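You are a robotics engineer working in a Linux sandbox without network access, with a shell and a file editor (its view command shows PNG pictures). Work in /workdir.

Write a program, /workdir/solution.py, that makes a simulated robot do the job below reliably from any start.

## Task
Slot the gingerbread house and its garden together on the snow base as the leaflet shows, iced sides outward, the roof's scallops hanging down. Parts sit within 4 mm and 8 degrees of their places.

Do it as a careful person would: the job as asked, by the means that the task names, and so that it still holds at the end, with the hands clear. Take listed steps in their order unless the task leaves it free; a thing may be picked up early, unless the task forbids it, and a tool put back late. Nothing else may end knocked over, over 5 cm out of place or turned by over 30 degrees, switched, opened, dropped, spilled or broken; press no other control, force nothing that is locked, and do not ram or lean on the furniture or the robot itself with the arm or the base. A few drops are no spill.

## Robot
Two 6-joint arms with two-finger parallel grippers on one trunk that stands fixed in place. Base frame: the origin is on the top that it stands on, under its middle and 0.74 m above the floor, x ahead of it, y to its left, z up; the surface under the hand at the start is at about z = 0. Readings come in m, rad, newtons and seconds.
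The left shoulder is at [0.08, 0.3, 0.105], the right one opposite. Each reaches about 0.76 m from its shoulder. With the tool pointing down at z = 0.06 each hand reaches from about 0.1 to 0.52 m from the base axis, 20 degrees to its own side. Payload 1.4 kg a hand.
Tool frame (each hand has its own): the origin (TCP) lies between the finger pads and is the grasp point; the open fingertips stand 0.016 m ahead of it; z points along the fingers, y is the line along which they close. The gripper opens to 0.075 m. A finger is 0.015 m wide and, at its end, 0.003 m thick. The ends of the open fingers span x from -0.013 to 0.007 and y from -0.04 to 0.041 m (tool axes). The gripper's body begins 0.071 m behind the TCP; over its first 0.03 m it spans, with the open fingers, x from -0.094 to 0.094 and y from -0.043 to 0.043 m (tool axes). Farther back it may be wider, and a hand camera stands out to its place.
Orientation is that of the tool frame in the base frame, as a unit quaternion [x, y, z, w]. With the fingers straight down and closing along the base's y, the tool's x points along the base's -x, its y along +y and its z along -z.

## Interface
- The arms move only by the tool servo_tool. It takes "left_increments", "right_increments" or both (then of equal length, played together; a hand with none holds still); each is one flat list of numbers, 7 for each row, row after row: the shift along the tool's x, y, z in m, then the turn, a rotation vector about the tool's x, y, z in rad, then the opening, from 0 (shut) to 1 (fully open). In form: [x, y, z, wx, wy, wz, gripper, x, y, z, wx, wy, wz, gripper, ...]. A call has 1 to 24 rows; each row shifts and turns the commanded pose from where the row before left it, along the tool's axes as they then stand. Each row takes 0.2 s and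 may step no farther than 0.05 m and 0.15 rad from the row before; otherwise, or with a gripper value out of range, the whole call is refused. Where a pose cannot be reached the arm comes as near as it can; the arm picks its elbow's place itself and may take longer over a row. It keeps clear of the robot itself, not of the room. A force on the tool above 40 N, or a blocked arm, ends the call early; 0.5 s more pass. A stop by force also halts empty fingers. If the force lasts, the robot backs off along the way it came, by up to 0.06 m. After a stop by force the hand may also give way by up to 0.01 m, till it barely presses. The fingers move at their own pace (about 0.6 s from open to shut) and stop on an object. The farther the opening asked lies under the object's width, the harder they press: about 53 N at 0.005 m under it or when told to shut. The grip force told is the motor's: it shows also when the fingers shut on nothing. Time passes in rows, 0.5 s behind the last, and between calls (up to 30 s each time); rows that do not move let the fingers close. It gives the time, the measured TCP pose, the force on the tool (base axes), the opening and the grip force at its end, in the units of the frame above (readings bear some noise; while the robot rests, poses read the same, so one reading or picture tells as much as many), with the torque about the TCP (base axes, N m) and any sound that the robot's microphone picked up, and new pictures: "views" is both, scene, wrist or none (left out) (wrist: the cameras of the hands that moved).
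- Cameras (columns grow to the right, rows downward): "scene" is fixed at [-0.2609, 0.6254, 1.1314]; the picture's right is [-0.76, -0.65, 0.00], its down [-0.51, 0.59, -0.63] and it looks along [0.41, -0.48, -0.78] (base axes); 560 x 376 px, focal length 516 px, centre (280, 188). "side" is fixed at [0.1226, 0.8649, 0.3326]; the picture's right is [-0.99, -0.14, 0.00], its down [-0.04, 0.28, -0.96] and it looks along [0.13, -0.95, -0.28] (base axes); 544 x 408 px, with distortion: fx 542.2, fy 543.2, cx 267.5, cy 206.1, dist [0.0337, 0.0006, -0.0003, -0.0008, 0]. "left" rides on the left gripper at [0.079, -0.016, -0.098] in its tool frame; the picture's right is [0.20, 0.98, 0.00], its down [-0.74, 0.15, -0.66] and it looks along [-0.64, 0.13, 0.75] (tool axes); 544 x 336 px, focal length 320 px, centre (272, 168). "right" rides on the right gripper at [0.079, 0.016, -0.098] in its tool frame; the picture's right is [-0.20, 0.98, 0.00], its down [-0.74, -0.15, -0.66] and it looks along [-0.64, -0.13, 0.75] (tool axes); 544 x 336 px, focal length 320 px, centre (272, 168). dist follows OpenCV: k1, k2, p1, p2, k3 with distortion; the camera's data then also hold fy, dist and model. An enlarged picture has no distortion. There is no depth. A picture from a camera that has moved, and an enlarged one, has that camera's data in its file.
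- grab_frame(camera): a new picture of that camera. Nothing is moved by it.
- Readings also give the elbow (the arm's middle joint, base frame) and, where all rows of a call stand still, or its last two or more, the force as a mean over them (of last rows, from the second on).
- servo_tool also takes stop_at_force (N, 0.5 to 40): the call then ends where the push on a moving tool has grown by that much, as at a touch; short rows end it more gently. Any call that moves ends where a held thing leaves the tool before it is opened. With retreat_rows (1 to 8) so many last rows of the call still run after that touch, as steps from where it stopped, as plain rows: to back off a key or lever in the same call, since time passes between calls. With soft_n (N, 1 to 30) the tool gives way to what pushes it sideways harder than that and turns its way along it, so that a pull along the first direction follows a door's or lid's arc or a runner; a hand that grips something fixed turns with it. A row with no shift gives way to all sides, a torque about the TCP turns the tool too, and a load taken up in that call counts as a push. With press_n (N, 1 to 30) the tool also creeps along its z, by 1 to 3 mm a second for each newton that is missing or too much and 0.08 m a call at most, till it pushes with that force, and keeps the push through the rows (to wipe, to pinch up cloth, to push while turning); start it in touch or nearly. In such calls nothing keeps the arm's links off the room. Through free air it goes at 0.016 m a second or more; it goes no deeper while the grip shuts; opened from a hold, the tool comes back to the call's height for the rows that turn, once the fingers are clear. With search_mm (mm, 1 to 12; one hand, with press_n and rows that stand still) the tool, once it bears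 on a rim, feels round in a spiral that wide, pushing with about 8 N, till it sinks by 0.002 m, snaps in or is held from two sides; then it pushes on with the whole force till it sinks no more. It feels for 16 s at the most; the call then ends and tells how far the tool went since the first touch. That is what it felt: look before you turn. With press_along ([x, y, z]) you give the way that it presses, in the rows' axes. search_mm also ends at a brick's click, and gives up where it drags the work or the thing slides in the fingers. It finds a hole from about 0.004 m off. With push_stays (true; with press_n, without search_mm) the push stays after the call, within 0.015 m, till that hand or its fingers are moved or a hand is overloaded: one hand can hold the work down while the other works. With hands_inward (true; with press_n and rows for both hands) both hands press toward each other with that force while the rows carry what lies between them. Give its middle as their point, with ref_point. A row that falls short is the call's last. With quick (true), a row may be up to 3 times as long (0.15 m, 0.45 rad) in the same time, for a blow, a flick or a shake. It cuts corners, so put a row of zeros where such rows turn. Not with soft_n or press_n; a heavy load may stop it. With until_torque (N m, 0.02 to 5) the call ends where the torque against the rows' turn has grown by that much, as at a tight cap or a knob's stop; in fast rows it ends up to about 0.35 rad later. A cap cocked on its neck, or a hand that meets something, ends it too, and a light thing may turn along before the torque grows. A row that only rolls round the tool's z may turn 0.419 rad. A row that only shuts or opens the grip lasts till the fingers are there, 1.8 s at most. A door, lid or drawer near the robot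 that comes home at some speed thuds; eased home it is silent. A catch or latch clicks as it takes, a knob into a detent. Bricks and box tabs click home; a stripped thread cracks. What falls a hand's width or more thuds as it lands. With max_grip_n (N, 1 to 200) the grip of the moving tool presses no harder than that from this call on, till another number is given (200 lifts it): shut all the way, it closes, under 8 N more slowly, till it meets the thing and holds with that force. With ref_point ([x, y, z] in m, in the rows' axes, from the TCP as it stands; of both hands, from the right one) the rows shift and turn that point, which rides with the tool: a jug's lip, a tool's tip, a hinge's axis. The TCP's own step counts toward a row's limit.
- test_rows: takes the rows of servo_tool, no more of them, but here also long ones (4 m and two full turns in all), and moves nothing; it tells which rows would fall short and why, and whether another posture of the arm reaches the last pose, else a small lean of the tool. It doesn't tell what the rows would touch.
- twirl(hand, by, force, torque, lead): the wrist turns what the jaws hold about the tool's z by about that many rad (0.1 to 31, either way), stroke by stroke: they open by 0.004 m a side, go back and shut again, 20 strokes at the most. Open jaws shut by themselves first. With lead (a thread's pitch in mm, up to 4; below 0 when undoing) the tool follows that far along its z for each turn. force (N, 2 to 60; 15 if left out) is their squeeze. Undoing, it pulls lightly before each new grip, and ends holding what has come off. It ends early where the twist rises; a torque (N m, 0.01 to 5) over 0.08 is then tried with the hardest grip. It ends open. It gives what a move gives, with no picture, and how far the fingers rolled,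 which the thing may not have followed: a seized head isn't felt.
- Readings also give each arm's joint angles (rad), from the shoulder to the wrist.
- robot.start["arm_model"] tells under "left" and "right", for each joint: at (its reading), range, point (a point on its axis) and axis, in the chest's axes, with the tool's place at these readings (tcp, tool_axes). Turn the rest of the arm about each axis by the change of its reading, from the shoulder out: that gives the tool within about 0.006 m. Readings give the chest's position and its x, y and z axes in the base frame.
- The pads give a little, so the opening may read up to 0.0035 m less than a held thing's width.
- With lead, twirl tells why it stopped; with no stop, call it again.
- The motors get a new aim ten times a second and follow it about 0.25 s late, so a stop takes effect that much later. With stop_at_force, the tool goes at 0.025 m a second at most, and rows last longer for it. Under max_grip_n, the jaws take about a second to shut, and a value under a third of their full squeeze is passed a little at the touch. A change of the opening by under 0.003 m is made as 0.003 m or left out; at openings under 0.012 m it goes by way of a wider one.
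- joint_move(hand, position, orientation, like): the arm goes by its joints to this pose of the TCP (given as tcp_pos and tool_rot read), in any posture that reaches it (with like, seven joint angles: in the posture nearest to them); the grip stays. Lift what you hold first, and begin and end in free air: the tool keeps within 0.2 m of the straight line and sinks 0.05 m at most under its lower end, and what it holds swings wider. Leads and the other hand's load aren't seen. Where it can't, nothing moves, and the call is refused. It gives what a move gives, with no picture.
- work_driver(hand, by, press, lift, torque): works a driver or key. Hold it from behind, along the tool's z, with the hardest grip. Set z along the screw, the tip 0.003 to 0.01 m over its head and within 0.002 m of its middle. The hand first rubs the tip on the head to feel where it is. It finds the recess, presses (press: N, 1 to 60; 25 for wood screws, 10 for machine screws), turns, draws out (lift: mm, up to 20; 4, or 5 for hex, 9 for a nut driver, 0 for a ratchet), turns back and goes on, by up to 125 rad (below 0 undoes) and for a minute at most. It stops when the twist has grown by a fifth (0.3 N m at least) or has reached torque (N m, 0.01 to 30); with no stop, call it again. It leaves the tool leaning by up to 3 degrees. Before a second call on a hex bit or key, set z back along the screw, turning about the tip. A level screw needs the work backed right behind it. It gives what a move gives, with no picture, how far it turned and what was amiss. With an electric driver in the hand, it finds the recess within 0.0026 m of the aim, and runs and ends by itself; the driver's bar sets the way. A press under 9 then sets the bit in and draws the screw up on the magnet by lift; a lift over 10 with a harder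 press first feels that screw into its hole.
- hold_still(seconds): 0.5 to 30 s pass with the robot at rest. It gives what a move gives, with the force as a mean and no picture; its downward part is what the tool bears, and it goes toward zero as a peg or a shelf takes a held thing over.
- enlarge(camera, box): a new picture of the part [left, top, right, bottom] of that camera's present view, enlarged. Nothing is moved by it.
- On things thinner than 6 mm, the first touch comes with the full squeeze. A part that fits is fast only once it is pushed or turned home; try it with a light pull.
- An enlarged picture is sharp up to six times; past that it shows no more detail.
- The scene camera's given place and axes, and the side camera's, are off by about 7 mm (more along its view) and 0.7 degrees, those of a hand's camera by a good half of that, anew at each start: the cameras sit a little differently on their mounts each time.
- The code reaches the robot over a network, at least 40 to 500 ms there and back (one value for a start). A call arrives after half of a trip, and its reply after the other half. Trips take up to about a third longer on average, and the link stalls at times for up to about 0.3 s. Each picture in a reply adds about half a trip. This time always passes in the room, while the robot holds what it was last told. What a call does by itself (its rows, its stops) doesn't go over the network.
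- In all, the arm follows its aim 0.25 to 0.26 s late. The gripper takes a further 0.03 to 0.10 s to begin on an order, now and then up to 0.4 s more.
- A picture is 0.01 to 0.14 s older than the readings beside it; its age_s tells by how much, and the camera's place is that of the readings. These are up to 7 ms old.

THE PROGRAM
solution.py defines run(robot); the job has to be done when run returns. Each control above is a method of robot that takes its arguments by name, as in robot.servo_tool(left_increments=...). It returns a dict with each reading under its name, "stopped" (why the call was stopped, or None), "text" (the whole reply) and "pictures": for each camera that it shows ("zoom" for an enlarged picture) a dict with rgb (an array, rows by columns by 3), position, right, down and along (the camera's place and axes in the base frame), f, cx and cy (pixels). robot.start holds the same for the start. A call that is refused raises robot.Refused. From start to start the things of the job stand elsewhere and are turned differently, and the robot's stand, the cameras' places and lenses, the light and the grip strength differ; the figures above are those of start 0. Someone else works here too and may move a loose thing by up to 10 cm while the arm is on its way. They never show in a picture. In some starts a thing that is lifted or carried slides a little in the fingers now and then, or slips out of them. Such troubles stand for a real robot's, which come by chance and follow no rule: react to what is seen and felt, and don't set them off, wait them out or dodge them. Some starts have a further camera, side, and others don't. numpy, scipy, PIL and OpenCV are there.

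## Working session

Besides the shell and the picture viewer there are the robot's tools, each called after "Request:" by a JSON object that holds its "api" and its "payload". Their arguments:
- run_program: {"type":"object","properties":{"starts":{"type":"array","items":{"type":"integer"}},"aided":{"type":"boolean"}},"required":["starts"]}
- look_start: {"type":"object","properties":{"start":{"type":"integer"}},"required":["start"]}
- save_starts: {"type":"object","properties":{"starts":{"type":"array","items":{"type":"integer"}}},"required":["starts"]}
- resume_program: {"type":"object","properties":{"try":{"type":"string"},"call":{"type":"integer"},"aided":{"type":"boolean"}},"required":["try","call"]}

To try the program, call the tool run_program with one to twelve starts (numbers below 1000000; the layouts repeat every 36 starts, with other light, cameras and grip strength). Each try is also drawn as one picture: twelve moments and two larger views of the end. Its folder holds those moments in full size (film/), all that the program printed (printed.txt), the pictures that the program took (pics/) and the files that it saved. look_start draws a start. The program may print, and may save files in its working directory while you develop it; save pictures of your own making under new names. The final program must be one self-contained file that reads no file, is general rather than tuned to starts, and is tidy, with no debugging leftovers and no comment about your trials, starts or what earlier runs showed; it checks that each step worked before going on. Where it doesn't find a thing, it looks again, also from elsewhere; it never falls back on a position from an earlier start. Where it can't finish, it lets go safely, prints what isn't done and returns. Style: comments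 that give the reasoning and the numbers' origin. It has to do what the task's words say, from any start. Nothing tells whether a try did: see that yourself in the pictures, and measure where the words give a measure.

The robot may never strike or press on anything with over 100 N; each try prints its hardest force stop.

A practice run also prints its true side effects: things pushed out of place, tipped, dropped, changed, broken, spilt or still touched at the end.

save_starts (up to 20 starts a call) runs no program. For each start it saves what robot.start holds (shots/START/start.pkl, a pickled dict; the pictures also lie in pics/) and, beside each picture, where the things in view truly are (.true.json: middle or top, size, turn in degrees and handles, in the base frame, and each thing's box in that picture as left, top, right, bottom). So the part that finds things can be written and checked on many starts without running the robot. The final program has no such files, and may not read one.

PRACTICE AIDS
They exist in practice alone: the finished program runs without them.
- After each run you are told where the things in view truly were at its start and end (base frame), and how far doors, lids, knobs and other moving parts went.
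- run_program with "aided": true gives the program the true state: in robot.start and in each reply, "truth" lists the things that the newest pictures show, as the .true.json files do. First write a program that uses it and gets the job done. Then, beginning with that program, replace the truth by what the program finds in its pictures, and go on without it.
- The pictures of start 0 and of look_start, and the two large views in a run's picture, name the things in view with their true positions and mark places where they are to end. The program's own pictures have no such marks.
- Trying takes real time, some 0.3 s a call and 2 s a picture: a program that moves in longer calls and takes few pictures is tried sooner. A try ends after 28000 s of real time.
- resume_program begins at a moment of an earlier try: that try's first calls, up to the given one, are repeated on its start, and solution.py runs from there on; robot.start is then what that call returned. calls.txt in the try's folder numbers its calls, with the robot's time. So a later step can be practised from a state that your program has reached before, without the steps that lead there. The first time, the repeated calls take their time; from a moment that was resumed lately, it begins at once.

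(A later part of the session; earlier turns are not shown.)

```bash
cd /workdir/dev; sed -n 1,230p job.py
```

```text
from cell import *
#--
# ---------------------------------------------------------------------------------------------------------------
# The job: the leaflet's places, and how a part is taken, carried, slotted in and checked.
# ---------------------------------------------------------------------------------------------------------------
# The points of each kind of part (mm) that have to find their way into a slot, or over a peg.
TIPS = {kind: np.array([(0, -u, 0), (0, u, 0)]) / 1000
        for kind, u in dict(wall=70, roof=52, door=45, window=45, tree=14, man=14, fence=30, chimney=12, stick=0, gumdrop=0).items()}
TIPS['ridge'] = np.array([(-0.052, 0, 0), (0.052, 0, 0)])
SUNK = dict(stick=15, ridge=0, gumdrop=0, chimney=0)  # how deep (mm) a part sits in its rack; the plates by 9 mm
GRASPS = {kind: Grasps(kind) for kind in SKINS}
REGRIP = 1.5  # the cost of one more pick and place, on the scale of grasp_costs
CLEARINGS = [(245, -340), (310, -340), (280, -200), (420, 390)]  # bare spots on the mat (mm)
SEATED = [0.002, 0.002, 0.002, 0.03, 0.08, 0.03]  # the spread of a part that has just been let go
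NUDGED = [0.0008, 0.0008, 0.0003, 0.005, 0.015, 0.01]  # and how far it may have been pushed since it was inspected


class Lost(Exception):
    """A part (the argument) is not where it was thought to be."""


class Place:
    """Where a part is to go. `entry`: the height above it (mm) at which the part has to find its slot.
    `anchors`: points in the part's frame (mm) and the places of the parts that take them. `over`: places that it shuts in."""

    def __init__(self, name, kind, T, entry, anchors=(), over=()):
        self.name, self.kind, self.T, self.anchors = name, kind, T, anchors
        self.entry, self.rise = entry / 1000, entry / 1000 + 0.014
        # From this height on the part is let go. In a plain slot it falls home by itself, where a push might snap it.
        self.near = 0.0055 if entry and not anchors else 0.004
        self.carriers = list(dict.fromkeys(place for _, place in anchors))
        self.needs = self.carriers + list(over)
        self.part = self.seen = None

    def ties(self):
        return [Tie(place.part, None, place.seen, NUDGED) for place in self.carriers]

    def goal(self):
        """The place, shifted and turned about the upright to where the parts that carry it truly stand."""
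        if not self.anchors or not all(place.part for place in self.carriers):
            return self.T
        drawn = move(self.T, np.array([point for point, place in self.anchors]) / 1000)
        true = np.array([move(place.part.T @ inv(place.T), p) for p, (_, place) in zip(drawn, self.anchors)])
        a, b = ((p - p.mean(0)) @ (1, 1j, 0) for p in (drawn, true))
        return shift(true.mean(0)) @ turn(2, np.angle(np.vdot(a, b))) @ shift(-drawn.mean(0)) @ self.T

    def holds(self, part, T=None):
        """Whether the part sits at its goal (or at T) as closely as the task asks: tips and middle within 4 mm, not tilted."""
        T, points = self.goal() if T is None else T, np.vstack([TIPS[self.kind], part.shape.middle])
        miss = np.linalg.norm(move(part.T @ GRASPS[self.kind].symmetries, points) - move(T, points), axis=2)
        return miss.max(1).min() < 0.004 and part.T[:3, 2] @ T[:3, 2] > np.cos(np.radians(7))


def leaflet():
    """The places, in the leaflet's order."""
    walls = [Place(f'{name} wall', 'wall', at(HOUSE_X, HOUSE_Y + 45 * s, SLOT_Z, -90 * s), 10) for name, s in SIDE.items()]
    gables = [Place(f'{kind} gable', kind, at(HOUSE_X + 52 * s, HOUSE_Y, SNOW_Z, 90 + 90 * s), 60,
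                    [((0, -45 * s, 35), walls[0]), ((0, 45 * s, 35), walls[1])]) for kind, s in (('window', 1), ('door', -1))]
    slope = shift(-LUG / 1000, 0, (SLOPE - LUG) / 1000) @ turn(1, np.pi / 4) @ shift(-0.0035, 0, 0)
    roofs = [Place(f'{name} roof', 'roof', at(HOUSE_X, HOUSE_Y, SNOW_Z, -90 * s) @ slope, 0,
                   [((0, 52 * s, 0), gables[0]), ((0, -52 * s, 0), gables[1])]) for name, s in SIDE.items()]
    top = SNOW_Z + SHOULDER
    ridge = Place('ridge', 'ridge', at(HOUSE_X, HOUSE_Y, top), 11.7, [((52, 0, 10), gables[0]), ((-52, 0, 10), gables[1])], roofs)
    sweets = [Place(name, name.split()[-1], at(HOUSE_X + x, HOUSE_Y, top + 8), 6, [((d, 0, 0), ridge) for d in (-9, 9)])
              for name, x in (('back gumdrop', 31), ('front gumdrop', -31), ('chimney', 0))]
    garden = [Place(name, name.split()[-1], at(x, HOUSE_Y + y, SLOT_Z), 10)
              for name, x, y in (('left stick', 302, 26), ('right stick', 302, -26), ('tree', 288, 72), ('man', 288, -72),
                                 ('left fence', 238, 60), ('right fence', 238, -60))]
    return walls + gables + roofs + [ridge] + sweets + garden


class Leg:
    """One pick and place. The part is held by its grasp c; `symmetry` tells which way round at either end."""

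    def __init__(self, arm, part, origin, place, c, symmetry):
        grasps = GRASPS[part.name]
        self.arm, self.part, self.origin, self.place = arm, part, origin, place
        self.grasp, self.end = grasps.poses[symmetry[0], c], place.goal() @ grasps.poses[symmetry[1], c]
        self.width, self.opening, self.back = grasps.width[c], grasps.opening[c], grasps.back[c]


class Builder(Cell):
    def __init__(self, robot):
        super().__init__(robot)
        self.places = leaflet()
        self.lost = [self.unseen(kind) for kind in SWEETS]

    @staticmethod
    def unseen(kind):
        """A part that is yet to be found. The search for it begins in front of the right arm."""
        return Thing(kind, SHAPES[kind], at(330, -300, 0))

    def seek(self, part):
        """Finds a part anew. Its last place counts as taken till the search is over."""
        likely = [part.T] + [place.T for place in (*self.places, *self.rests(part)) if place.kind == part.name]
        found = self.find(part, np.array(likely))
        self.parts = [other for other in self.parts if other is not part] + [part] * found

    def rests(self, part):
        """Free places where a part can be stood down to be gripped anew."""
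        kind = part.name
        if kind in SWEETS:
            poses = [at(x, y, MAT_Z, yaw) for x, y in CLEARINGS for yaw in (0, 45)]
            if kind == 'chimney' and part.T[2, 2] < 0.5:  # one that lies may have to be turned round first
                poses += [at(x, y, MAT_Z + 10, yaw) @ turn(1, np.pi / 2) @ shift(0, 0, -0.018)
                          for x, y in CLEARINGS[:3] for yaw in range(0, 360, 90)]
        elif kind == 'ridge':  # across two of the long racks
            poses = [at(x, y, 21, yaw) for x, y in ((275, 230), (427, 230), (437, -190)) for yaw in (-25, 0, 25)]
        elif kind == 'stick':
            poses = [T for name, T in RACKED if name == kind]
        else:
            half = min(part.shape.high[1] * 1000, 75)
            poses = [at(x, y, RACK_Z, yaw) for x, y, length, slot in RACKS if slot > half for yaw in (0, 180)]
        others = [other for other in self.parts if other is not part]
        return [Place('rest', kind, T, SUNK.get(kind, 9)) for T in poses if gaps(move(T, SKINS[kind]), np.zeros(1), others) > 0.002]

    def plan(self, part, place, rests, daring):
        """The cost of the best way to get a part to its place by way of any rests, and that way's first leg.
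        `daring` adds chance to the costs, so that other grasps get their turn when one has failed."""
        grasps, arms, things = GRASPS[part.name], list(self.arms.values()), self.fixtures(part)
        entry = place.entry * 1000 if self.is_near(part, place) else SUNK.get(part.name, 9)
        stops = [Place('origin', part.name, part.T, entry), place, *rests]
        costs = np.array([[grasp_costs(arm, stop.goal() @ grasps.poses, grasps.back, grasps.opening, stop, things)
                           for arm in arms] for stop in stops])
        legs = costs.min(2)[:, None] + costs.min(2) + grasps.cost + RANDOM.uniform(0, daring, grasps.cost.shape) + REGRIP
        total, following = dijkstra(legs.min((2, 3)), indices=1, return_predecessors=True)
        if np.isinf(total[0]):
            return np.inf, None
        stop = following[0]
        a, c = np.unravel_index(legs[0, stop].argmin(), legs.shape[2:])
        return total[0], Leg(arms[a], part, stops[0], stops[stop], c, costs[[0, stop], a, :, c].argmin(1))

    @staticmethod
    def is_near(part, place):
        return np.linalg.norm((part.T - place.T)[:3, 3] * (1, 1, 0.3)) < 0.025

    def spares(self, place):
        """The parts that could fill a place. One that sits badly in it comes before all others."""
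        parts = [part for part in self.parts if part.name == place.kind and all(part is not other.part for other in self.places)]
        return [part for part in parts if self.is_near(part, place)] or parts

    def next_leg(self, place, daring):
        """The next pick and place toward filling this place, or None if there is no part or no way."""
        while self.lost:
            self.seek(self.lost[0])
            del self.lost[0]
        if not self.spares(place):
            self.snapshots = []
            self.seek(self.unseen(place.kind))
        ways = [self.plan(part, place, [], daring) for part in self.spares(place)]
        # A regrip is thought about only if the straight way costs more than the regrip alone would.
        if all(cost > 2 * REGRIP + 1 for cost, leg in ways):
            ways = [self.plan(part, place, self.rests(part), daring) for part in self.spares(place)]
        return min(ways, key=lambda way: way[0])[1] if ways else None

    def aim(self, leg):
        """The tool's pose for the grasp. There is known to be room for it only near where it was planned."""
        T = leg.part.T @ leg.grasp
        off = twist(inv(leg.origin.T @ leg.grasp) @ T)
        if np.linalg.norm(off[:3]) + 0.06 * np.linalg.norm(off[3:]) > 0.009:
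            raise Stopped('the part has moved')
        return T

    def approach(self, leg):
        """Brings the open hand in front of the part, and makes sure that the part is still there."""
        arm, part = leg.arm, leg.part
        ends = [part.T @ leg.grasp, leg.end]
        self.park(arm.partner, self.needs(arm, ends + [arm.withdrawn(T, leg.back) for T in ends]))
        arm.open_to(leg.opening)
        self.travel(arm, arm.joints(arm.withdrawn(ends[0], leg.back)))
        view = self.picture(arm.hand)
        # A plate that is seen edge-on shows little of itself, so only a vote against it counts.
        least = 0.1 if part.name in SWEETS else -0.05
        if self.fit([view], self.resting(part)) < SEEN and self.likeness(part, [(view, self.hiders())]) < least:
            raise Lost(part)
        arm.settle(arm.withdrawn(self.aim(leg), leg.back), np.zeros(3), 0.002, 3)

    def take(self, leg):
        """Closes the fingers round the part with 3 to 7 N: gingerbread may snap from about 9 N on."""
        arm, part = leg.arm, leg.part
        arm.slide(self.aim(leg))
        if np.linalg.norm((arm.tool() - self.aim(leg))[:3, 3]) > 0.007:
            raise Stopped('the hand is held up')
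        self.fit([self.picture(arm.hand)], self.resting(part))
        arm.settle(self.aim(leg), np.zeros(3), 0.0012)
        # Squeezes are in mm. A pinch varies by some tenths, so the same one gets a few tries before a harder one.
        # A gumdrop tapers, so it is felt for in steps. It and the stick are light, and need less force.
        if part.name in ('gumdrop', 'stick'):
            squeezes, least = (1, 1.5, 2, 2, 2.5, 3), 1.8
        elif leg.width < 0.0075:
            squeezes, least = (0.5, 0.5, 0.5, 0.5, 0.8, 0.8), 3.5
        else:
            squeezes, least = (0.7, 0.7, 1.1, 1.1, 1.1, 1.4), 2.8
        for squeeze in squeezes:
            if arm.pinch(leg.width, squeeze / 1000) > least:
                break
            arm.open_to(leg.opening)
        else:
            raise Lost(part)
        # The pads centre the part and turn it flat between them.
        off = twist(inv(arm.tool()) @ part.T @ leg.grasp) * (1, 0, 1, 0, 1, 0)
        arm.held, arm.seat = part, screw(off) @ inv(leg.grasp)

    @contextmanager
    def holding(self, leg):
        """Grips a part. Whatever happens then, the hand ends open and drawn back."""
        arm, self.snapshots = leg.arm, []
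        self.approach(leg)
        try:
            self.take(leg)
            yield
        finally:
            self.scenery()
            arm.held = None
            arm.open_to(leg.opening)
            with suppress(NoWay):
                arm.slide(arm.withdrawn(arm.tool(), leg.back))

    def lift(self, leg):
        """Draws the held part out of its slot. One that leans there comes out along its own height."""
        arm, part = leg.arm, leg.part
        up = part.T[:3, 2] if part.T[2, 2] > 0.97 else np.array([0, 0, 1])
        clear = shift(leg.origin.rise * up) @ arm.tool()
        for _ in range(3):
            with suppress(Stopped):
                return arm.slide(clear)
            if arm.squeeze < 1:
                break
        arm.held = None
        raise Lost(part)
```

```bash
cd /workdir/dev; sed -n 231,460p job.py; cat dbg.py build.py x_full.py
```

```text
    def pictures(self, arm, points):
        """The working hand's view, and the other's: whole, to tell where it is, and enlarged."""
        views = [self.picture(arm.hand), self.picture(arm.partner.hand, points)]
        return views + [self.picture(arm.partner.hand)] if views[1].f > 1.1 * arm.partner.lens['f'] else views

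    def look(self, arm, place, slip=0.001, touching=False):
        """Sees how the held part sits in the fingers, where it may slide by about `slip` and swivel, and how it stands to
        its place. That takes both hands' cameras, as one alone can't tell a slide along its line of sight."""
        self.scenery()
        part = arm.held
        views = self.pictures(arm, np.vstack([move(T, SKINS[part.name]) for T in (part.T, place.goal())]))
        focus = Tie(part, arm.body, arm.seat, [slip, 0.0003, slip, 0.004, 20 * slip, 0.004], inv(arm.seat))
        share = self.fit(views, focus, place.ties(), arm if touching else None)
        if share < SEEN and arm.squeeze < 1:
            raise Lost(part)
        return share

    def bring(self, leg, place, again):
        """Carries the held part over its place and brings the other hand's camera to watch from the side.
        If the part shows badly from there, or this is done `again`, chance picks another side."""
        arm, goal, skin = leg.arm, place.goal(), SKINS[place.kind]
        tool = goal @ inv(arm.seat)
        blockers = self.needs(arm, [tool, arm.withdrawn(tool, leg.back)])
        self.park(arm.partner, blockers)
        self.travel(arm, arm.joints(shift(0, 0, place.rise) @ tool))
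        sight = goal[:3, 3] - (tool @ arm.eye)[:3, 3]
        aside = np.array([sight[1], -sight[0], 0]) / np.hypot(*sight[:2])
        foot = move(shift(0, 0, place.entry + 0.004) @ goal, skin[skin[:, 2] < 0.001])
        for chance in (0.4 * again, 0.4, 0.6):
            facings = np.array([aside, -aside]) + (0, 0, 0.6) + RANDOM.uniform(-1, 1, (2, 3)) * chance + (0, 0, chance)
            self.watch(arm.partner, foot[::len(foot) // 8 + 1], facings, blockers)
            if self.look(arm, place, 0.002) > 0.4:
                return

    @staticmethod
    def misses(arm, place):
        """How far the tips of the held part are beside their places, and how far above them."""
        tips = TIPS[place.kind]
        x, y, z = (move(arm.tool() @ arm.seat, tips) - move(place.goal(), tips)).T
        return np.hypot(x, y), z

    @staticmethod
    def above(arm, place, height):
        """The tool's pose that holds the part at this height over its place."""
        return shift(0, 0, height) @ place.goal() @ inv(arm.seat)

    def insert(self, arm, place):
        """Gets the held part into its slot. It won't slide in from the rim, so a miss means a new aim."""
        entry = place.entry
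        for _ in range(4):
            with suppress(Stopped):
                hover = self.above(arm, place, entry + 0.007)
                arm.slide(hover)
                arm.settle(hover, arm.seat[:3, 3], 0.002, 3)
                arm.relax()
                for _ in range(2):
                    self.look(arm, place)
                    arm.align(self.above(arm, place, entry), move(arm.seat, TIPS[place.kind]), 0.0004)
                arm.dip(self.misses(arm, place)[1].max() - max(entry - 0.006, -0.001), arm.seat[:3, 3])
                self.look(arm, place, touching=True)
                aside, heights = self.misses(arm, place)
                # Being lower than the rim proves the aim. Without a slot, the aim itself has to be seen.
                if heights.max() < max(entry - 0.0015, place.near) and (entry or aside.max() < 0.0017) and self.lower(arm, place):
                    return True
        arm.slide(self.above(arm, place, place.rise))
        return False

    def lower(self, arm, place):
        """Takes the part nearly home, in stages that are too short to press hard if it catches."""
        last = np.inf
        while (heights := self.misses(arm, place)[1]).max() > place.near:
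            if heights.max() > last - 0.001:
                return False
            last = heights.max()
            arm.slide(self.above(arm, place, max(heights.min() - 0.011, 0.001)), 0.002)
            self.look(arm, place, touching=True)
        return True

    def deliver(self, leg):
        """Puts the held part in its place. If that fails it goes back where it came from, or to a rest."""
        arm, part = leg.arm, leg.part
        symmetries = GRASPS[part.name].symmetries
        for count, place in enumerate((leg.place, leg.place, leg.origin, leg.origin, *self.rests(part)[:3])):
            with suppress(Stopped):
                costs = grasp_costs(arm, place.goal() @ symmetries @ inv(arm.seat), leg.back, leg.opening, place,
                                    self.fixtures(part), strict=False)
                if np.isfinite(costs.min()):
                    arm.seat = arm.seat @ inv(symmetries[costs.argmin()])
                    self.bring(leg, place, count > 0)
                    if self.insert(arm, place):
                        return place
        # The last resort is to lower it till it nearly touches whatever is below.
        poses = shift(np.outer(np.arange(0, 0.4, 0.002), (0, 0, -1))) @ arm.tool()
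        q = arm.joints(poses)
        q = q[np.cumprod(slack(q) > 0) > 0]
        arm.slide(poses[np.cumprod(clearance(arm, q[1:], arm.opening, self.obstacles(arm), arm.load()) > 0.001).sum()])
        raise Stopped('the part could not be put anywhere')

    def carry(self, leg):
        """Carries out a leg, and tells where the part was put."""
        with self.holding(leg):
            self.lift(leg)
            place = self.deliver(leg)
        leg.part.T = place.goal()
        return place

    def inspect(self, arm, place):
        """Sees where a part has come to rest, with both cameras as they stand, and from closer if that isn't convincing."""
        part = place.part
        share = self.fit(self.pictures(arm, move(part.T, SKINS[part.name])), Tie(part, None, part.T, SEATED), place.ties())
        for seen in [place] + place.carriers:
            seen.seen = seen.part.T
        if share < SEEN or not place.holds(part):
            self.confirm(place)

    def confirm(self, place):
        """Takes a second opinion. A part that was felt to go in counts as placed unless the pictures speak against it."""
        part, self.snapshots = place.part, []
        self.study(part.name, part.T)
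        part.T = place.goal() if place.holds(part) else part.T
        if self.polish(Tie(part, None, part.T, SEATED), self.snapshots) > SEEN:
            place.seen = part.T
            place.part = part if place.holds(part) else None
        elif self.likeness(part, self.snapshots) < -0.05:
            place.part = None
            raise Lost(part)
        else:
            part.T = place.seen = place.goal()

    @contextmanager
    def trying(self, step):
        """Tells of a step that fails, and lets the work go on."""
        try:
            yield
        except Lost as lost:
            part, self.snapshots = lost.args[0], []
            print(f'{step}: the {part.name} is not where it should be')
            self.lost.append(part)
        except (Stopped, self.robot.Refused, ValueError) as trouble:  # the last comes from a fit that breaks down
            print(f'{step}: {trouble}')

    def fill(self, place):
        """A place takes one to three legs if all goes well; the others are for what goes wrong."""
        failures = 0
        for _ in range(8):
            failures += 1
            with self.trying(place.name):
                leg = self.next_leg(place, 0.5 * max(failures - 2, 0))
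                if not leg:
                    print(f'{place.name}: no part was found that a hand can take there')
                    return
                end = self.carry(leg)
                if end is place:
                    place.part, place.seen = leg.part, leg.part.T
                    self.inspect(leg.arm, place)
                elif end is leg.place:
                    failures -= 1
            if place.part or failures > 4:
                return

    def review(self):
        """Looks at the work from all round, since a later step may have upset an earlier one."""
        self.snapshots = []
        corners = np.array([(0.24, -0.05, 0.03), (0.24, 0.1, 0.03), (0.45, 0.025, 0.16)])
        for arm in self.arms.values():
            self.park(arm.partner)
            for facing in ((-1, 0.4 * SIDE[arm.hand], 1), (0.1, SIDE[arm.hand], 0.9)):
                self.snapshot(arm, corners, [facing], (0.27, 0.4))
        overview = self.snapshots
        for place in self.places:
            if part := place.part:
                with self.trying(place.name):
                    share = self.polish(Tie(part, None, part.T, NUDGED), overview)
                    if not place.holds(part) or share < SEEN and self.likeness(part, overview) < -0.05:
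                        self.confirm(place)
                    place.seen = part.T

    def straighten(self, place):
        """The gables have play in the walls, and stay leaning once their load is off their feet. The ridge, gripped
        where it is and drawn back along its length, takes them along. Tells whether that was called for."""
        ridge = place.part
        if not ridge or abs((ridge.T - place.T)[0, 3]) < 0.0025:
            return False
        leg = self.plan(ridge, Place(place.name, place.kind, place.T, 0), [], 0)[1]
        if not leg:
            raise NoWay('no hand can get at the ridge')
        with self.holding(leg):
            upright = shift((place.T - ridge.T)[0, 3], 0, 0) @ leg.arm.tool()
            leg.arm.slide(upright, 0.001)
            leg.arm.settle(upright, np.zeros(3), 0.001, 3)
        for rider in self.places:
            if rider.part and place in rider.carriers:
                rider.part.T = rider.goal()
        return True

    def is_open(self, place):
        """Whether a place is empty, all that it needs is there, and nothing has been built on it."""
        built_on = any(other.part and place in other.needs for other in self.places)
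        return not place.part and not built_on and all(need.part for need in place.needs)

    def build(self):
        self.wake()
        with self.trying('survey'):
            self.survey()
        ridge, = (place for place in self.places if place.kind == 'ridge')
        for rounds_left in (3, 2, 1, 0):
            for place in self.places:
                if self.is_open(place):
                    self.fill(place)
            with self.trying('review'):
                self.review()
                if rounds_left and self.straighten(ridge):
                    continue
                if not any(map(self.is_open, self.places)):
                    return


def run(robot):
    builder = Builder(robot)
    with builder.trying('start'):
        builder.build()
        for arm in builder.arms.values():
            with builder.trying('parking'):
                builder.park(arm)
    undone = [place.name for place in builder.places if not (place.part and place.holds(place.part, place.T))]
    print('Not done: ' + ', '.join(undone) if undone else 'The house and its garden stand.')
from job import *
#--
import pickle,time,os,sys,traceback,copy
np.set_printoptions(precision=1,suppress=True,linewidth=220)
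LOG=[];NF=[0];T0=time.time()
def say(*a):
    with open('log.txt','a') as f: print('[%d %.0f]'%(CALLS[0],time.time()-T0),*a,file=f)
CALLS=[0];MARK=[0];LIMIT=[330,5400]
class Cap(BaseException): pass
class Rec:
    def __init__(s,robot): s.r=robot;s.start=robot.start;s.Refused=robot.Refused;s.last=None
    def __getattr__(s,n):
        if n.startswith('__'): raise AttributeError(n)
        def f(**k):
            CALLS[0]+=1
            if CALLS[0]-MARK[0]>LIMIT[0] or time.time()-T0>LIMIT[1]: raise Cap()
            r=getattr(s.r,n)(**k);s.last=r
            LOG.append((CALLS[0],n,k,{a:b for a,b in r.items() if a!='pictures'}))
            if r.get('stopped') or 'sound' in r['text'] or 'heard' in r['text']: say('REPLY',r.get('stopped'),[l for l in r['text'].splitlines() if 'sound' in l or 'heard' in l])
            return r
        return f
def overlay(fit,k=0,scale=1.5):
    p=fit.probes[k];v=p.view
    im=cv2.resize(np.ascontiguousarray(v.rgb[:,:,::-1]),None,fx=scale,fy=scale,interpolation=cv2.INTER_CUBIC)
    if len(p.px):
        at=p.linearise([])[0];found,score=p.peaks(at,1.0)
        good=(score>0.65)&(np.abs(found-at)<1.2)
        for q,g in zip(p.px+p.normal*at[:,None],good):
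            cv2.circle(im,tuple(np.rint(((q+0.5)*scale-0.5)*16).astype(int)),14,(0,255,0) if g else (255,0,255),-1,cv2.LINE_AA,4)
    return im
def dump(obj,name):
    class P(pickle.Pickler):
        def persistent_id(s,o):
            if isinstance(o,Rec) or type(o).__name__=='FakeRobot': return 'robot'
            for k,v in NAMED.items():
                if o is v: return k
        def reducer_override(s,o):
            if type(o) is View: return (_mkview,({k:v for k,v in o.__dict__.items() if k not in('log','mount')},),{'mount':o.mount})
            return NotImplemented
    with open(name,'wb') as f: P(f).dump(obj)
def _mkview(d):
    v=View.__new__(View);v.__dict__.update(d);v.log=np.log(v.rgb.astype(np.float32)+12);return v
NAMED={**{'S_'+k:v for k,v in SHAPES.items()},'POLE':POLE,'ROOM':ROOM,**{'L%d'%k:v for k,v in LINK_SHAPES.items()},**{'c_'+c.__name__:c for c in(Thing,View,Tie,Shape,Arm,Cell,Grasps,Balls,Builder,Place,Leg)},'BLANKET':BLANKET,'mk':_mkview}
def load(name,robot):
    class U(pickle.Unpickler):
        def persistent_load(s,k): return robot if k=='robot' else NAMED[k]
    with open(name,'rb') as f: o=U(f).load()
    for c in o:
        if isinstance(c,Cell): c.arms['left'].partner,c.arms['right'].partner=c.arms['right'],c.arms['left']
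    return o
_fit=Cell.fit;FITS=[]
_run=Fit.run
def run_(s): FITS.append(s);return _run(s)
Fit.run=run_
SAVE=[True]
def save_fit(f,n):
    if not SAVE[0]: return
    ims=[overlay(f,i,1.0) for i in range(len(f.probes))];H=max(i.shape[0] for i in ims)
    cv2.imwrite('f%03d.jpg'%n,np.hstack([np.pad(i,((0,H-i.shape[0]),(0,0),(0,0))) for i in ims]))
def fit_(self,views,focus=None,*a,**k):
    NF[0]+=1
    if SAVE[0]: dump((self,views,(focus,)+a,k),'f%03d.pkl'%NF[0])
    self.scenery();before={arm.hand:arm.tool() for arm in self.arms.values()};seats={h:x.seat for h,x in self.arms.items()}
    del FITS[:];t=time.time();r=_fit(self,views,focus,*a,**k)
    f=FITS[-1] if len(FITS)>1 and abs(FITS[-1].support(focus.thing)-r)<1e-9 else FITS[0]
    s='fit %d %.1fs x%d%s share %.2f'%(NF[0],time.time()-t,len(FITS),'W' if f is not FITS[0] else '',r)
    for v in views: s+=' | %s f%.0f %.2f d%s'%(v.mount.name,v.f,f.support(view=v),twist(inv(before[v.mount.name])@v.mount.T)*1e3 if v.mount.name in before else '')
    for th in f.free:
        if th.name in SHAPES: s+='\n      %s %.2f at %s sd %s'%(th.name,f.support(th),show(th.T),np.sqrt(np.diag(f.spread(th)))*1e3)
    for h,x in self.arms.items():
        if x.held:
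            d=twist(x.seat@inv(seats[h]))*1e3;s+=' seat d%s'%d
            if np.linalg.norm(d[:3])>2.5 or abs(d[4])>50: say('SEATJUMP',NF[0],d,'share %.2f'%r)
    say(s);save_fit(f,NF[0])
    return r
_polish=Cell.polish
def polish_(self,focus,snaps):
    NF[0]+=1;del FITS[:];r=_polish(self,focus,snaps)
    f=FITS[-1] if len(FITS)>1 and abs(FITS[-1].support(focus.thing)-r)<1e-9 else FITS[0]
    say('polish',NF[0],focus.thing.name,'%.2f'%r,'x%d'%len(FITS),show(focus.thing.T));save_fit(f,NF[0]);return r
def show(T): return '%s %s'%(T[:3,3]*1e3,Rot.from_matrix(T[:3,:3]).as_euler('xyz',degrees=True))
def install(): Cell.fit=fit_;Cell.polish=polish_
def checkpoint(obj,tag):
    dump((CALLS[0],obj),'c_%s.pkl'%tag);say('CHECKPOINT',tag,'call',CALLS[0])
def resume(path,robot):
    n,obj=load(path,robot);MARK[0]=CALLS[0]=n;return obj
def onethread():
    import ctypes,warnings,resource
    warnings.showwarning=lambda m,c,f,l,*a: say('WARN',m,l)
    say({k:v for k,v in os.environ.items() if 'THREAD' in k},os.cpu_count())
    cv2.setNumThreads(1)
        lib=ctypes.CDLL(path)
        for n in ('scipy_openblas_set_num_threads64_','scipy_openblas_set_num_threads','openblas_set_num_threads64_','openblas_set_num_threads'):
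            if hasattr(lib,n): getattr(lib,n)(1)
_print=print
def print(*a,**k):
    if 'file' not in k: say('PRINT',*a)
    _print(*a,**k)
def guarded(main):
    def run(robot):
        install();onethread()
        try: main(Rec(robot))
        except Cap: say('CAP');print('CAP')
        except Exception: say(traceback.format_exc());print(traceback.format_exc()[-600:])
        say('END cpu %.0f'%time.process_time())
        pickle.dump(LOG,open('calls.pkl','wb'))
    return run

def trace(cls,*names):
    for n in names:
        def wrap(f,n=n):
            def g(self,*a,**k):
                c=CALLS[0]
                try: r=f(self,*a,**k)
                except Exception as e:
                    say('  !',n,type(e).__name__,[getattr(x,'name',x) for x in e.args],traceback.format_exc() if isinstance(e,ValueError) else '');raise
                arm=self if isinstance(self,Arm) else a[0] if a and isinstance(a[0],Arm) else a[0].arm if a and isinstance(a[0],Leg) else None
                t=''
                if arm is not None:
                    t=arm.hand+' tcp '+show(arm.tool())+' open %.1f F%.1f'%(arm.opening*1e3,arm.squeeze)
                    if arm.held and PLACE:
                        P=arm.tool()@arm.seat;G=PLACE[0].goal();tips=TIPS[PLACE[0].kind]
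                        t=arm.hand[0]+' tips %s rot %s F%.1f f%s'%(np.array2string(((move(P,tips)-move(G,tips))*1e3).ravel()),np.degrees(twist(P@inv(G))[3:]),arm.squeeze,arm.force)
                elif a and isinstance(a[0],Thing): t=a[0].name+' '+show(a[0].T)
                elif a and isinstance(a[0],Place): t=a[0].name+' '+(show(a[0].part.T) if a[0].part else 'EMPTY')
                out='' if r is None or isinstance(r,(dict,Fit,View)) else r.name if isinstance(r,Place) else '%.2f'%r if isinstance(r,float) else r
                if n=='spot': out='%.2f %s'%(r[0],show(r[1]));t=a[0].name
                if isinstance(r,Leg): out='%s %s -> %s grasp %s w%.0f'%(r.arm.hand,show(r.part.T),r.place.name+' '+show(r.place.T),show(r.grasp),r.width*1e3)
                say('  >',n,'(%d)'%(CALLS[0]-c),t,out)
                return r
            return g
        setattr(cls,n,wrap(getattr(cls,n)))
PLACE=[]
def full_trace():
    trace(Builder,'next_leg','approach','take','look','bring','insert','deliver','inspect','confirm','fill','spot','find','likeness','review','straighten','lift')
    trace(Arm,'pinch','dip')
    s0=Arm.slide
    def slide(s,T,*a):
        r=s0(s,T,*a);m=np.linalg.norm((s.tool()-T)[:3,3])
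        if m>.004: say('SLIDEMISS %.1f'%(m*1e3),s.hand,s.held and s.held.name,s.force)
        return r
    Arm.slide=slide
    b0=Builder.bring
    def bring(s,leg,place,*a): PLACE[:]=[place];return b0(s,leg,place,*a)
    Builder.bring=bring
    c0=Builder.carry
    def carry(s,leg): del PLACE[:];return c0(s,leg)
    Builder.carry=carry
    f0=Builder.fill
    def fill(s,place):
        MARK[0]=CALLS[0];say('=====',place.name);checkpoint((s,),'%02d'%s.places.index(place));return f0(s,place)
    Builder.fill=fill
import sys,re
mods=['kin','shape','vision','model','arm','plan','cell','job']+sys.argv[1:]
head='''from contextlib import contextmanager, suppress

import cv2
import numpy as np
from scipy.sparse.csgraph import dijkstra
from scipy.spatial.distance import cdist
from scipy.spatial.transform import Rotation as Rot
'''
out=head
for m in mods:
    s=open(f'/workdir/dev/{m}.py').read()
    out+='\n\n'+s.split('#--\n',1)[1].strip('\n')+'\n'
open('/workdir/solution.py','w').write(out)
print(len(out.splitlines()),'lines')
from dbg import *
#--
full_trace()
run=guarded(run)
```

```bash
cd /workdir; cat dev/x.py; tail -25 runs/057_start6/log.txt | cut -c1-260; cat /tmp/ed.py; cat /tmp/smoke.py | head -80
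```

```text
from dbg import *
#--
LIMIT[0]=5000
def main(robot):
    b=Builder(robot);b.wake();b.survey()
    for place,W,under in ((b.places[7],.0166,.0009),(b.places[9],.020,.0008)):
        leg=b.next_leg(place,0);arm=leg.arm;b.approach(leg)
        arm.slide(b.aim(leg));b.fit([b.picture(arm.hand)],b.resting(leg.part));arm.settle(b.aim(leg),np.zeros(3),.0012)
        print(place.name,show(leg.part.T),show(arm.tool()))
        for far in ((14,22,30) if W<.018 else (30,22,14)):
            out=[]
            for k in range(20):
                arm.open_to(W+far/1000+.0003*(k%3));t=robot.last['t'];p=arm.opening*1e3
                F=arm.pinch(W,under*1000/1000);out.append('%.1f>%.1f/%.0f(%.1f)'%(arm.grip*75-1.4,arm.opening*1e3,F,robot.last['t']-t))
            print(far,' '.join(out))
        arm.open_to(leg.opening);arm.slide(arm.withdrawn(arm.tool(),leg.back))
run=guarded(main)
[197 290] fit 24 0.2s x2W share 0.00 | right f320 0.58 d[-0.1 -0.5 -0.2 -1.2  2.4  0.4]
      chimney 0.00 at [ 451.9 -310.4    9. ] [  0.4  -0.7 -48.2] sd [ 12.   12.    2.   40.3  40.1 400. ]
[197 290] Traceback (most recent call last):
  File "solution.py", line 2161, in run
    try: main(Rec(robot))
         ~~~~^^^^^^^^^^^^
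  File "solution.py", line 2218, in main
    leg=b.next_leg(place,0);arm=leg.arm;b.approach(leg)
                                        ~~~~~~~~~~^^^^^
  File "solution.py", line 1776, in approach
    raise Lost(part)
<run_path>.Lost: <<run_path>.Thing object at 0x7f9a0a10b950>

[197 290] PRINT Traceback (most recent call last):
  File "solution.py", line 2161, in run
    try: main(Rec(robot))
         ~~~~^^^^^^^^^^^^
  File "solution.py", line 2218, in main
    leg=b.next_leg(place,0);arm=leg.arm;b.approach(leg)
                                        ~~~~~~~~~~^^^^^
  File "solution.py", line 1776, in approach
    raise Lost(part)
<run_path>.Lost: <<run_path>.Thing object at 0x7f9a0a10b950>

[197 290] END cpu 45
def sub(f,a,b):
    f='/workdir/dev/'+f
    s=open(f).read(); assert s.count(a)==1,(f,a,s.count(a)); open(f,'w').write(s.replace(a,b))
def between(f,a,b,new):
    f='/workdir/dev/'+f
    s=open(f).read(); assert s.count(a)==1,(f,a,s.count(a)); i=s.index(a); j=s.index(b,i) if b else len(s)
    open(f,'w').write(s[:i]+new+s[j:])
# runs bring/lift/straighten etc. against a robot that just echoes, to catch plain Python errors
import sys,os,warnings; os.makedirs('/tmp/smoke',exist_ok=True); os.chdir('/tmp/smoke'); sys.path.insert(0,'/workdir/dev'); warnings.simplefilter('ignore')
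from off import *
import dbg
dbg.SAVE[0]=False
FakeRobot.Refused=KeyError
r=FakeRobot();r.start=pickle.load(open('/workdir/shots/0/start.pkl','rb'))
full_trace()
c=Builder(r);c.stand_at(shift(.05,.1,0))
for hand,arm in c.arms.items(): arm.q=PARKED[0].copy()
c.lost=[]
c.parts+= [Thing('chimney',SHAPES['chimney'],at(300,-300,9)),Thing('gumdrop',SHAPES['gumdrop'],at(371,-233,9)),Thing('gumdrop',SHAPES['gumdrop'],at(486,-354,9))]
def send(s,commands):
    s.order=np.array(commands[-1])
    if len(commands)==1 or True: s.q=s.order-s.FRICTION*s.heading
    s.opening=s.grip*.075
Arm.send=send
def follow(s,path): s.q=np.array(path[-1]);s.order=s.q
Arm.follow=follow
Arm.relax=lambda s:None
def open_to(s,w): s.grip=w/.075;s.opening=w;s.squeeze=0
Arm.open_to=open_to
def pinch(s,w,q): s.opening=w;s.squeeze=5;return 5
Arm.pinch=pinch
Arm.settle=lambda s,T,*a:s.follow([s.joints(T)])
Arm.align=lambda s,T,*a:s.follow([s.joints(T)])
Arm.dip=lambda s,d,p:s.follow([s.joints(shift(0,0,-d)@s.tool())])
Cell.picture=lambda s,h,p=None:View(r.start['pictures'][h],s.arms[h].body,s.arms[h].eye)
Cell.fit=lambda s,*a,**k:.8
N=[0]
def polish(s,focus,sn):
    if focus.thing.name=='ridge' and N[0]==0: N[0]=1;focus.thing.T=shift(.003,0,0)@focus.thing.T
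    return .8
Cell.polish=polish
Cell.wake=lambda s:None
Cell.survey=lambda s:None
open('log.txt','w')
c.build()
print([p.name for p in c.places if not(p.part and p.holds(p.part,p.T))])
```

```bash
cd /workdir; tail -50 runs/057_start6/log.txt | head -28 | cut -c1-260; ls runs/057_start6 | tail -20 | tr '\n' ' '; python3 -c "
import cv2,numpy as np
a=[cv2.imread('runs/057_start6/f%03d.jpg'%n) for n in (22,23,24)]
W=max(i.shape[1] for i in a)
cv2.imwrite('/tmp/a.jpg',np.vstack([np.pad(i,((0,0),(0,W-i.shape[1]),(0,0))) for i in a]))"
```

```text
[17 20] fit 5 0.1s x1 share 0.00 | left f320 0.86 d[ 1.4  0.3  0.2  1.5  6.8 -0.6]
[20 23] fit 6 0.2s x1 share 0.00 | left f320 0.90 d[ 0.2  0.3  0.1  0.5  4.3 -2.9]
[24 29] fit 7 0.1s x1 share 0.00 | left f320 0.81 d[-0.5 -0.4  0.   0.9  3.7 -0.5]
[28 34] fit 8 0.2s x1 share 0.00 | right f320 0.77 d[ 4.4  0.5  3.4 15.8 -0.4 14.8]
[31 38] fit 9 0.2s x1 share 0.00 | right f320 0.78 d[ 0.6 -0.5  0.   4.3  2.1  0.1]
[34 42] fit 10 0.2s x1 share 0.00 | right f320 0.87 d[ 0.5 -0.1  0.   3.6  0.7  2.2]
[37 46] fit 11 0.2s x1 share 0.00 | right f320 0.91 d[ 0.2 -0.3  0.4 -2.3  2.2  5.5]
[40 51] fit 12 0.1s x1 share 0.00 | right f320 0.82 d[-0.1 -0.3  0.4  0.7  0.2 -0.2]
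[44 62] fit 13 0.2s x1 share 0.00 | right f320 0.77 d[-0.1  0.2  0.1  0.2  1.3 -0.7]
[47 66] fit 14 0.1s x1 share 0.00 | right f320 0.72 d[ 0.7  1.  -0.1 -2.5  0.1  0.7]
[47 72] polish 15 gumdrop 0.77 x1 [ 280.1 -121.2    8.8] [-0.  -0.   9.7]
[50 85] fit 16 0.1s x1 share 0.00 | right f320 0.76 d[ 0.8  0.8 -0.6 -3.7  0.3  0.1]
[53 88] fit 17 0.1s x1 share 0.00 | right f320 0.70 d[ 0.2  0.3  0.  -1.  -0.1 -1.9]
[53 94] polish 18 gumdrop 0.61 x1 [ 201.  -137.1   -0.4] [-0.  -0.1 19.2]
[57 110] fit 19 0.2s x1 share 0.00 | right f320 0.64 d[ 0.1 -0.3  0.9 -1.4  1.2  1.1]
[61 116] fit 20 0.1s x1 share 0.00 | right f320 0.69 d[-0.3  0.7  0.2 -3.7  0.3 -0.1]
[61 123] polish 21 chimney 0.65 x1 [ 451.9 -310.4    9. ] [  0.4  -0.7 -48.2]
[65 136] fit 22 0.5s x2 share 0.48 | right f320 0.73 d[ 0.3 -0.2 -0.   1.3 -1.2  0.1]
      gumdrop 0.48 at [ 279.4 -121.3    8.8] [-0.  -0.   9.7] sd [0.8 0.3 0.4 9.6 9.9 2. ]
[68 139] fit 23 0.2s x1 share 0.59 | right f320 0.64 d[ 0.4  0.6  0.2 -1.7 -0.1 -1.9]
      gumdrop 0.59 at [ 279.5 -121.4    8.8] [-0.  -0.   9.7] sd [0.8 0.3 0.4 9.6 9.9 2. ]
[71 141] PRINT back gumdrop [ 279.5 -121.4    8.8] [-0.  -0.   9.7] [ 272.5 -121.3   32.4] [-180.    30.   174.7]
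[111 188] PRINT 14 15.9>16.5/3(5.9) 15.5>16.2/6(1.3) 16.1>16.5/2(5.8) 15.5>15.7/14(1.2) 15.8>16.0/14(1.3) 15.8>15.7/14(1.3) 15.8>15.7/14(1.3) 15.8>16.0/14(1.2) 15.8>16.0/14(1.2) 15.8>15.7/14(1.3) 15.8>15.7/15(1.3) 15.8>15.7/14(1.3) 15.8>16.0/15(1.2) 15.8>16.0/
[151 233] PRINT 22 15.9>16.5/4(1.2) 15.5>16.2/5(1.3) 16.2>16.5/2(1.3) 15.6>16.2/4(1.3) 16.2>16.5/2(5.9) 15.5>16.2/4(1.3) 15.4>16.2/5(1.3) 16.2>16.5/2(1.3) 15.5>15.7/15(1.2) 15.9>16.5/3(1.3) 15.5>16.2/5(1.3) 16.2>16.5/1(1.5) 15.6>16.2/4(1.2) 16.2>16.5/1(1.4) 15
[191 279] PRINT 30 15.5>16.2/5(1.2) 15.3>15.7/15(1.6) 15.8>16.5/4(1.3) 15.5>16.2/5(1.3) 15.3>16.2/6(1.2) 15.3>16.2/5(1.3) 16.2>16.5/2(1.3) 15.5>16.2/5(1.3) 15.3>15.7/14(1.3) 15.8>16.5/3(1.2) 15.3>16.2/5(1.3) 15.3>16.2/6(1.3) 16.2>16.5/2(1.3) 15.5>16.2/4(1.2) 1
[197 290] fit 24 0.2s x2W share 0.00 | right f320 0.58 d[-0.1 -0.5 -0.2 -1.2  2.4  0.4]
      chimney 0.00 at [ 451.9 -310.4    9. ] [  0.4  -0.7 -48.2] sd [ 12.   12.    2.   40.3  40.1 400. ]
[197 290] Traceback (most recent call last):
f017.jpg f017.pkl f018.jpg f019.jpg f019.pkl f020.jpg f020.pkl f021.jpg f022.jpg f022.pkl f023.jpg f023.pkl f024.jpg f024.pkl film film.png log.txt pics printed.txt solution.py 
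```

View /tmp/a.jpg

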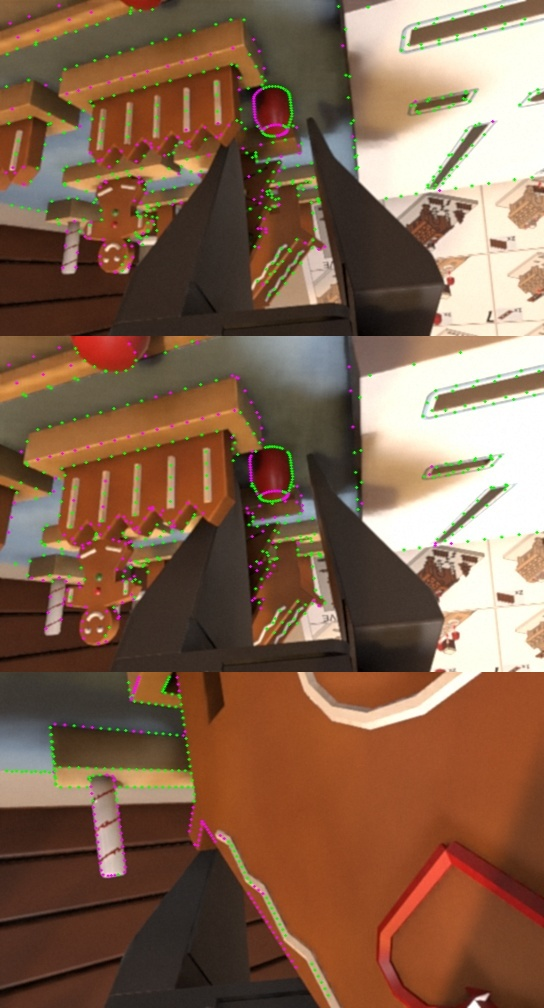

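```bash
cd /workdir; cat /tmp/g1.py | head -30; python3 /tmp/g1.py 054 2>&1 | cut -c1-230 | head -70
```

```text
import re,sys,glob
for d in sorted(glob.glob('/workdir/runs/05[1-9]_start*')+glob.glob('/workdir/runs/0[6-9]*_start*')):
    if len(sys.argv)>1 and not any(a in d for a in sys.argv[1:]): continue
    try: L=open(d+'/log.txt').read().splitlines()
    except: continue
    cur=None;out=''
    for l in L:
        if '=====' in l:
            if out: print(d[-12:],cur,out)
            cur=l.split('===== ')[1];out=''
        if cur and 'gable' in cur:
            m=re.search(r'> look \(\d+\) (\w) tips \[([^\]]*)\]',l)
            if m:
                v=[float(x) for x in m.group(2).split()]
                if 12<max(v[2],v[5])<56 and abs(v[0])<10: out+=' %s(%.1f %.1f %.0f/%.0f)'%(m.group(1),(v[0]+v[3])/2,(v[1]+v[4])/2,v[2],v[5])
                elif out and out[-1]!='|': out+=' |'
    if out: print(d[-12:],cur,out)
s/054_start0 window gable  r(-2.5 1.2 21/21) r(-2.5 0.5 14/14) r(-0.7 0.9 12/12) | r(-1.3 -0.9 38/38) r(-2.0 -0.0 20/21) |
s/054_start0 door gable  r(-0.9 0.3 55/54) r(-2.0 -0.7 39/38) r(0.0 -0.7 23/22) |
s/054_start1 window gable  r(2.7 2.2 23/23) | l(-0.8 0.5 54/53) l(-2.6 0.5 38/37) l(-3.8 -1.2 30/30) l(-3.5 -0.4 28/27) l(-2.3 -0.5 29/29) | l(-0.1 0.2 52/50) l(-1.6 0.5 34/34) l(0.9 -0.4 25/24) |
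s/054_start1 door gable  r(-0.1 -0.3 55/53) r(-1.4 -1.6 39/38) r(-0.6 -0.7 25/24) |
/054_start16 window gable  r(0.9 -0.9 27/26) r(-0.4 -4.0 13/12) r(0.5 0.9 13/13) | l(-0.6 0.5 52/52) l(-2.4 0.3 36/36) l(-0.8 -0.1 23/23) |
/054_start16 door gable  l(0.0 0.8 49/51) l(-0.5 1.1 36/36) l(-0.1 -0.1 22/23) |
s/054_start2 window gable  r(-0.8 -0.6 51/52) r(-1.2 -1.6 37/38) r(-0.5 -1.8 27/30) r(0.5 -3.1 21/29) | r(-0.2 -0.9 50/53) r(-0.5 -2.4 37/38) r(-0.6 -2.0 26/30) r(-1.1 -3.1 21/30) | r(-0.2 -0.6 51/52) r(-0.4 -0.8 38/38) r(-0.3 -1.
s/054_start6 window gable  r(2.8 2.9 34/35) | r(0.3 -0.1 12/12) | l(-0.2 0.2 53/52) l(-1.6 0.6 35/35) l(-0.2 0.2 22/22) |
s/054_start6 door gable  r(0.2 -0.4 53/51) r(-1.9 -0.6 38/37) r(-0.2 -0.6 28/28) r(-0.1 -0.5 19/18) |
s/054_start7 window gable  r(-3.5 0.6 27/27) r(3.2 2.3 21/23) r(0.9 1.6 21/22) | l(-0.8 0.5 54/53) l(-2.6 0.6 38/38) l(-3.2 -0.2 29/29) l(-2.7 -0.1 28/28) | l(0.2 0.4 54/53) l(-2.5 1.2 37/36) l(0.2 1.1 24/24) l(0.9 0.0 14/13) |
s/054_start7 door gable  r(-0.2 -0.6 55/53) r(-1.5 -1.4 38/38) r(-0.7 -0.7 28/27) r(-1.0 -1.1 18/18) |
```

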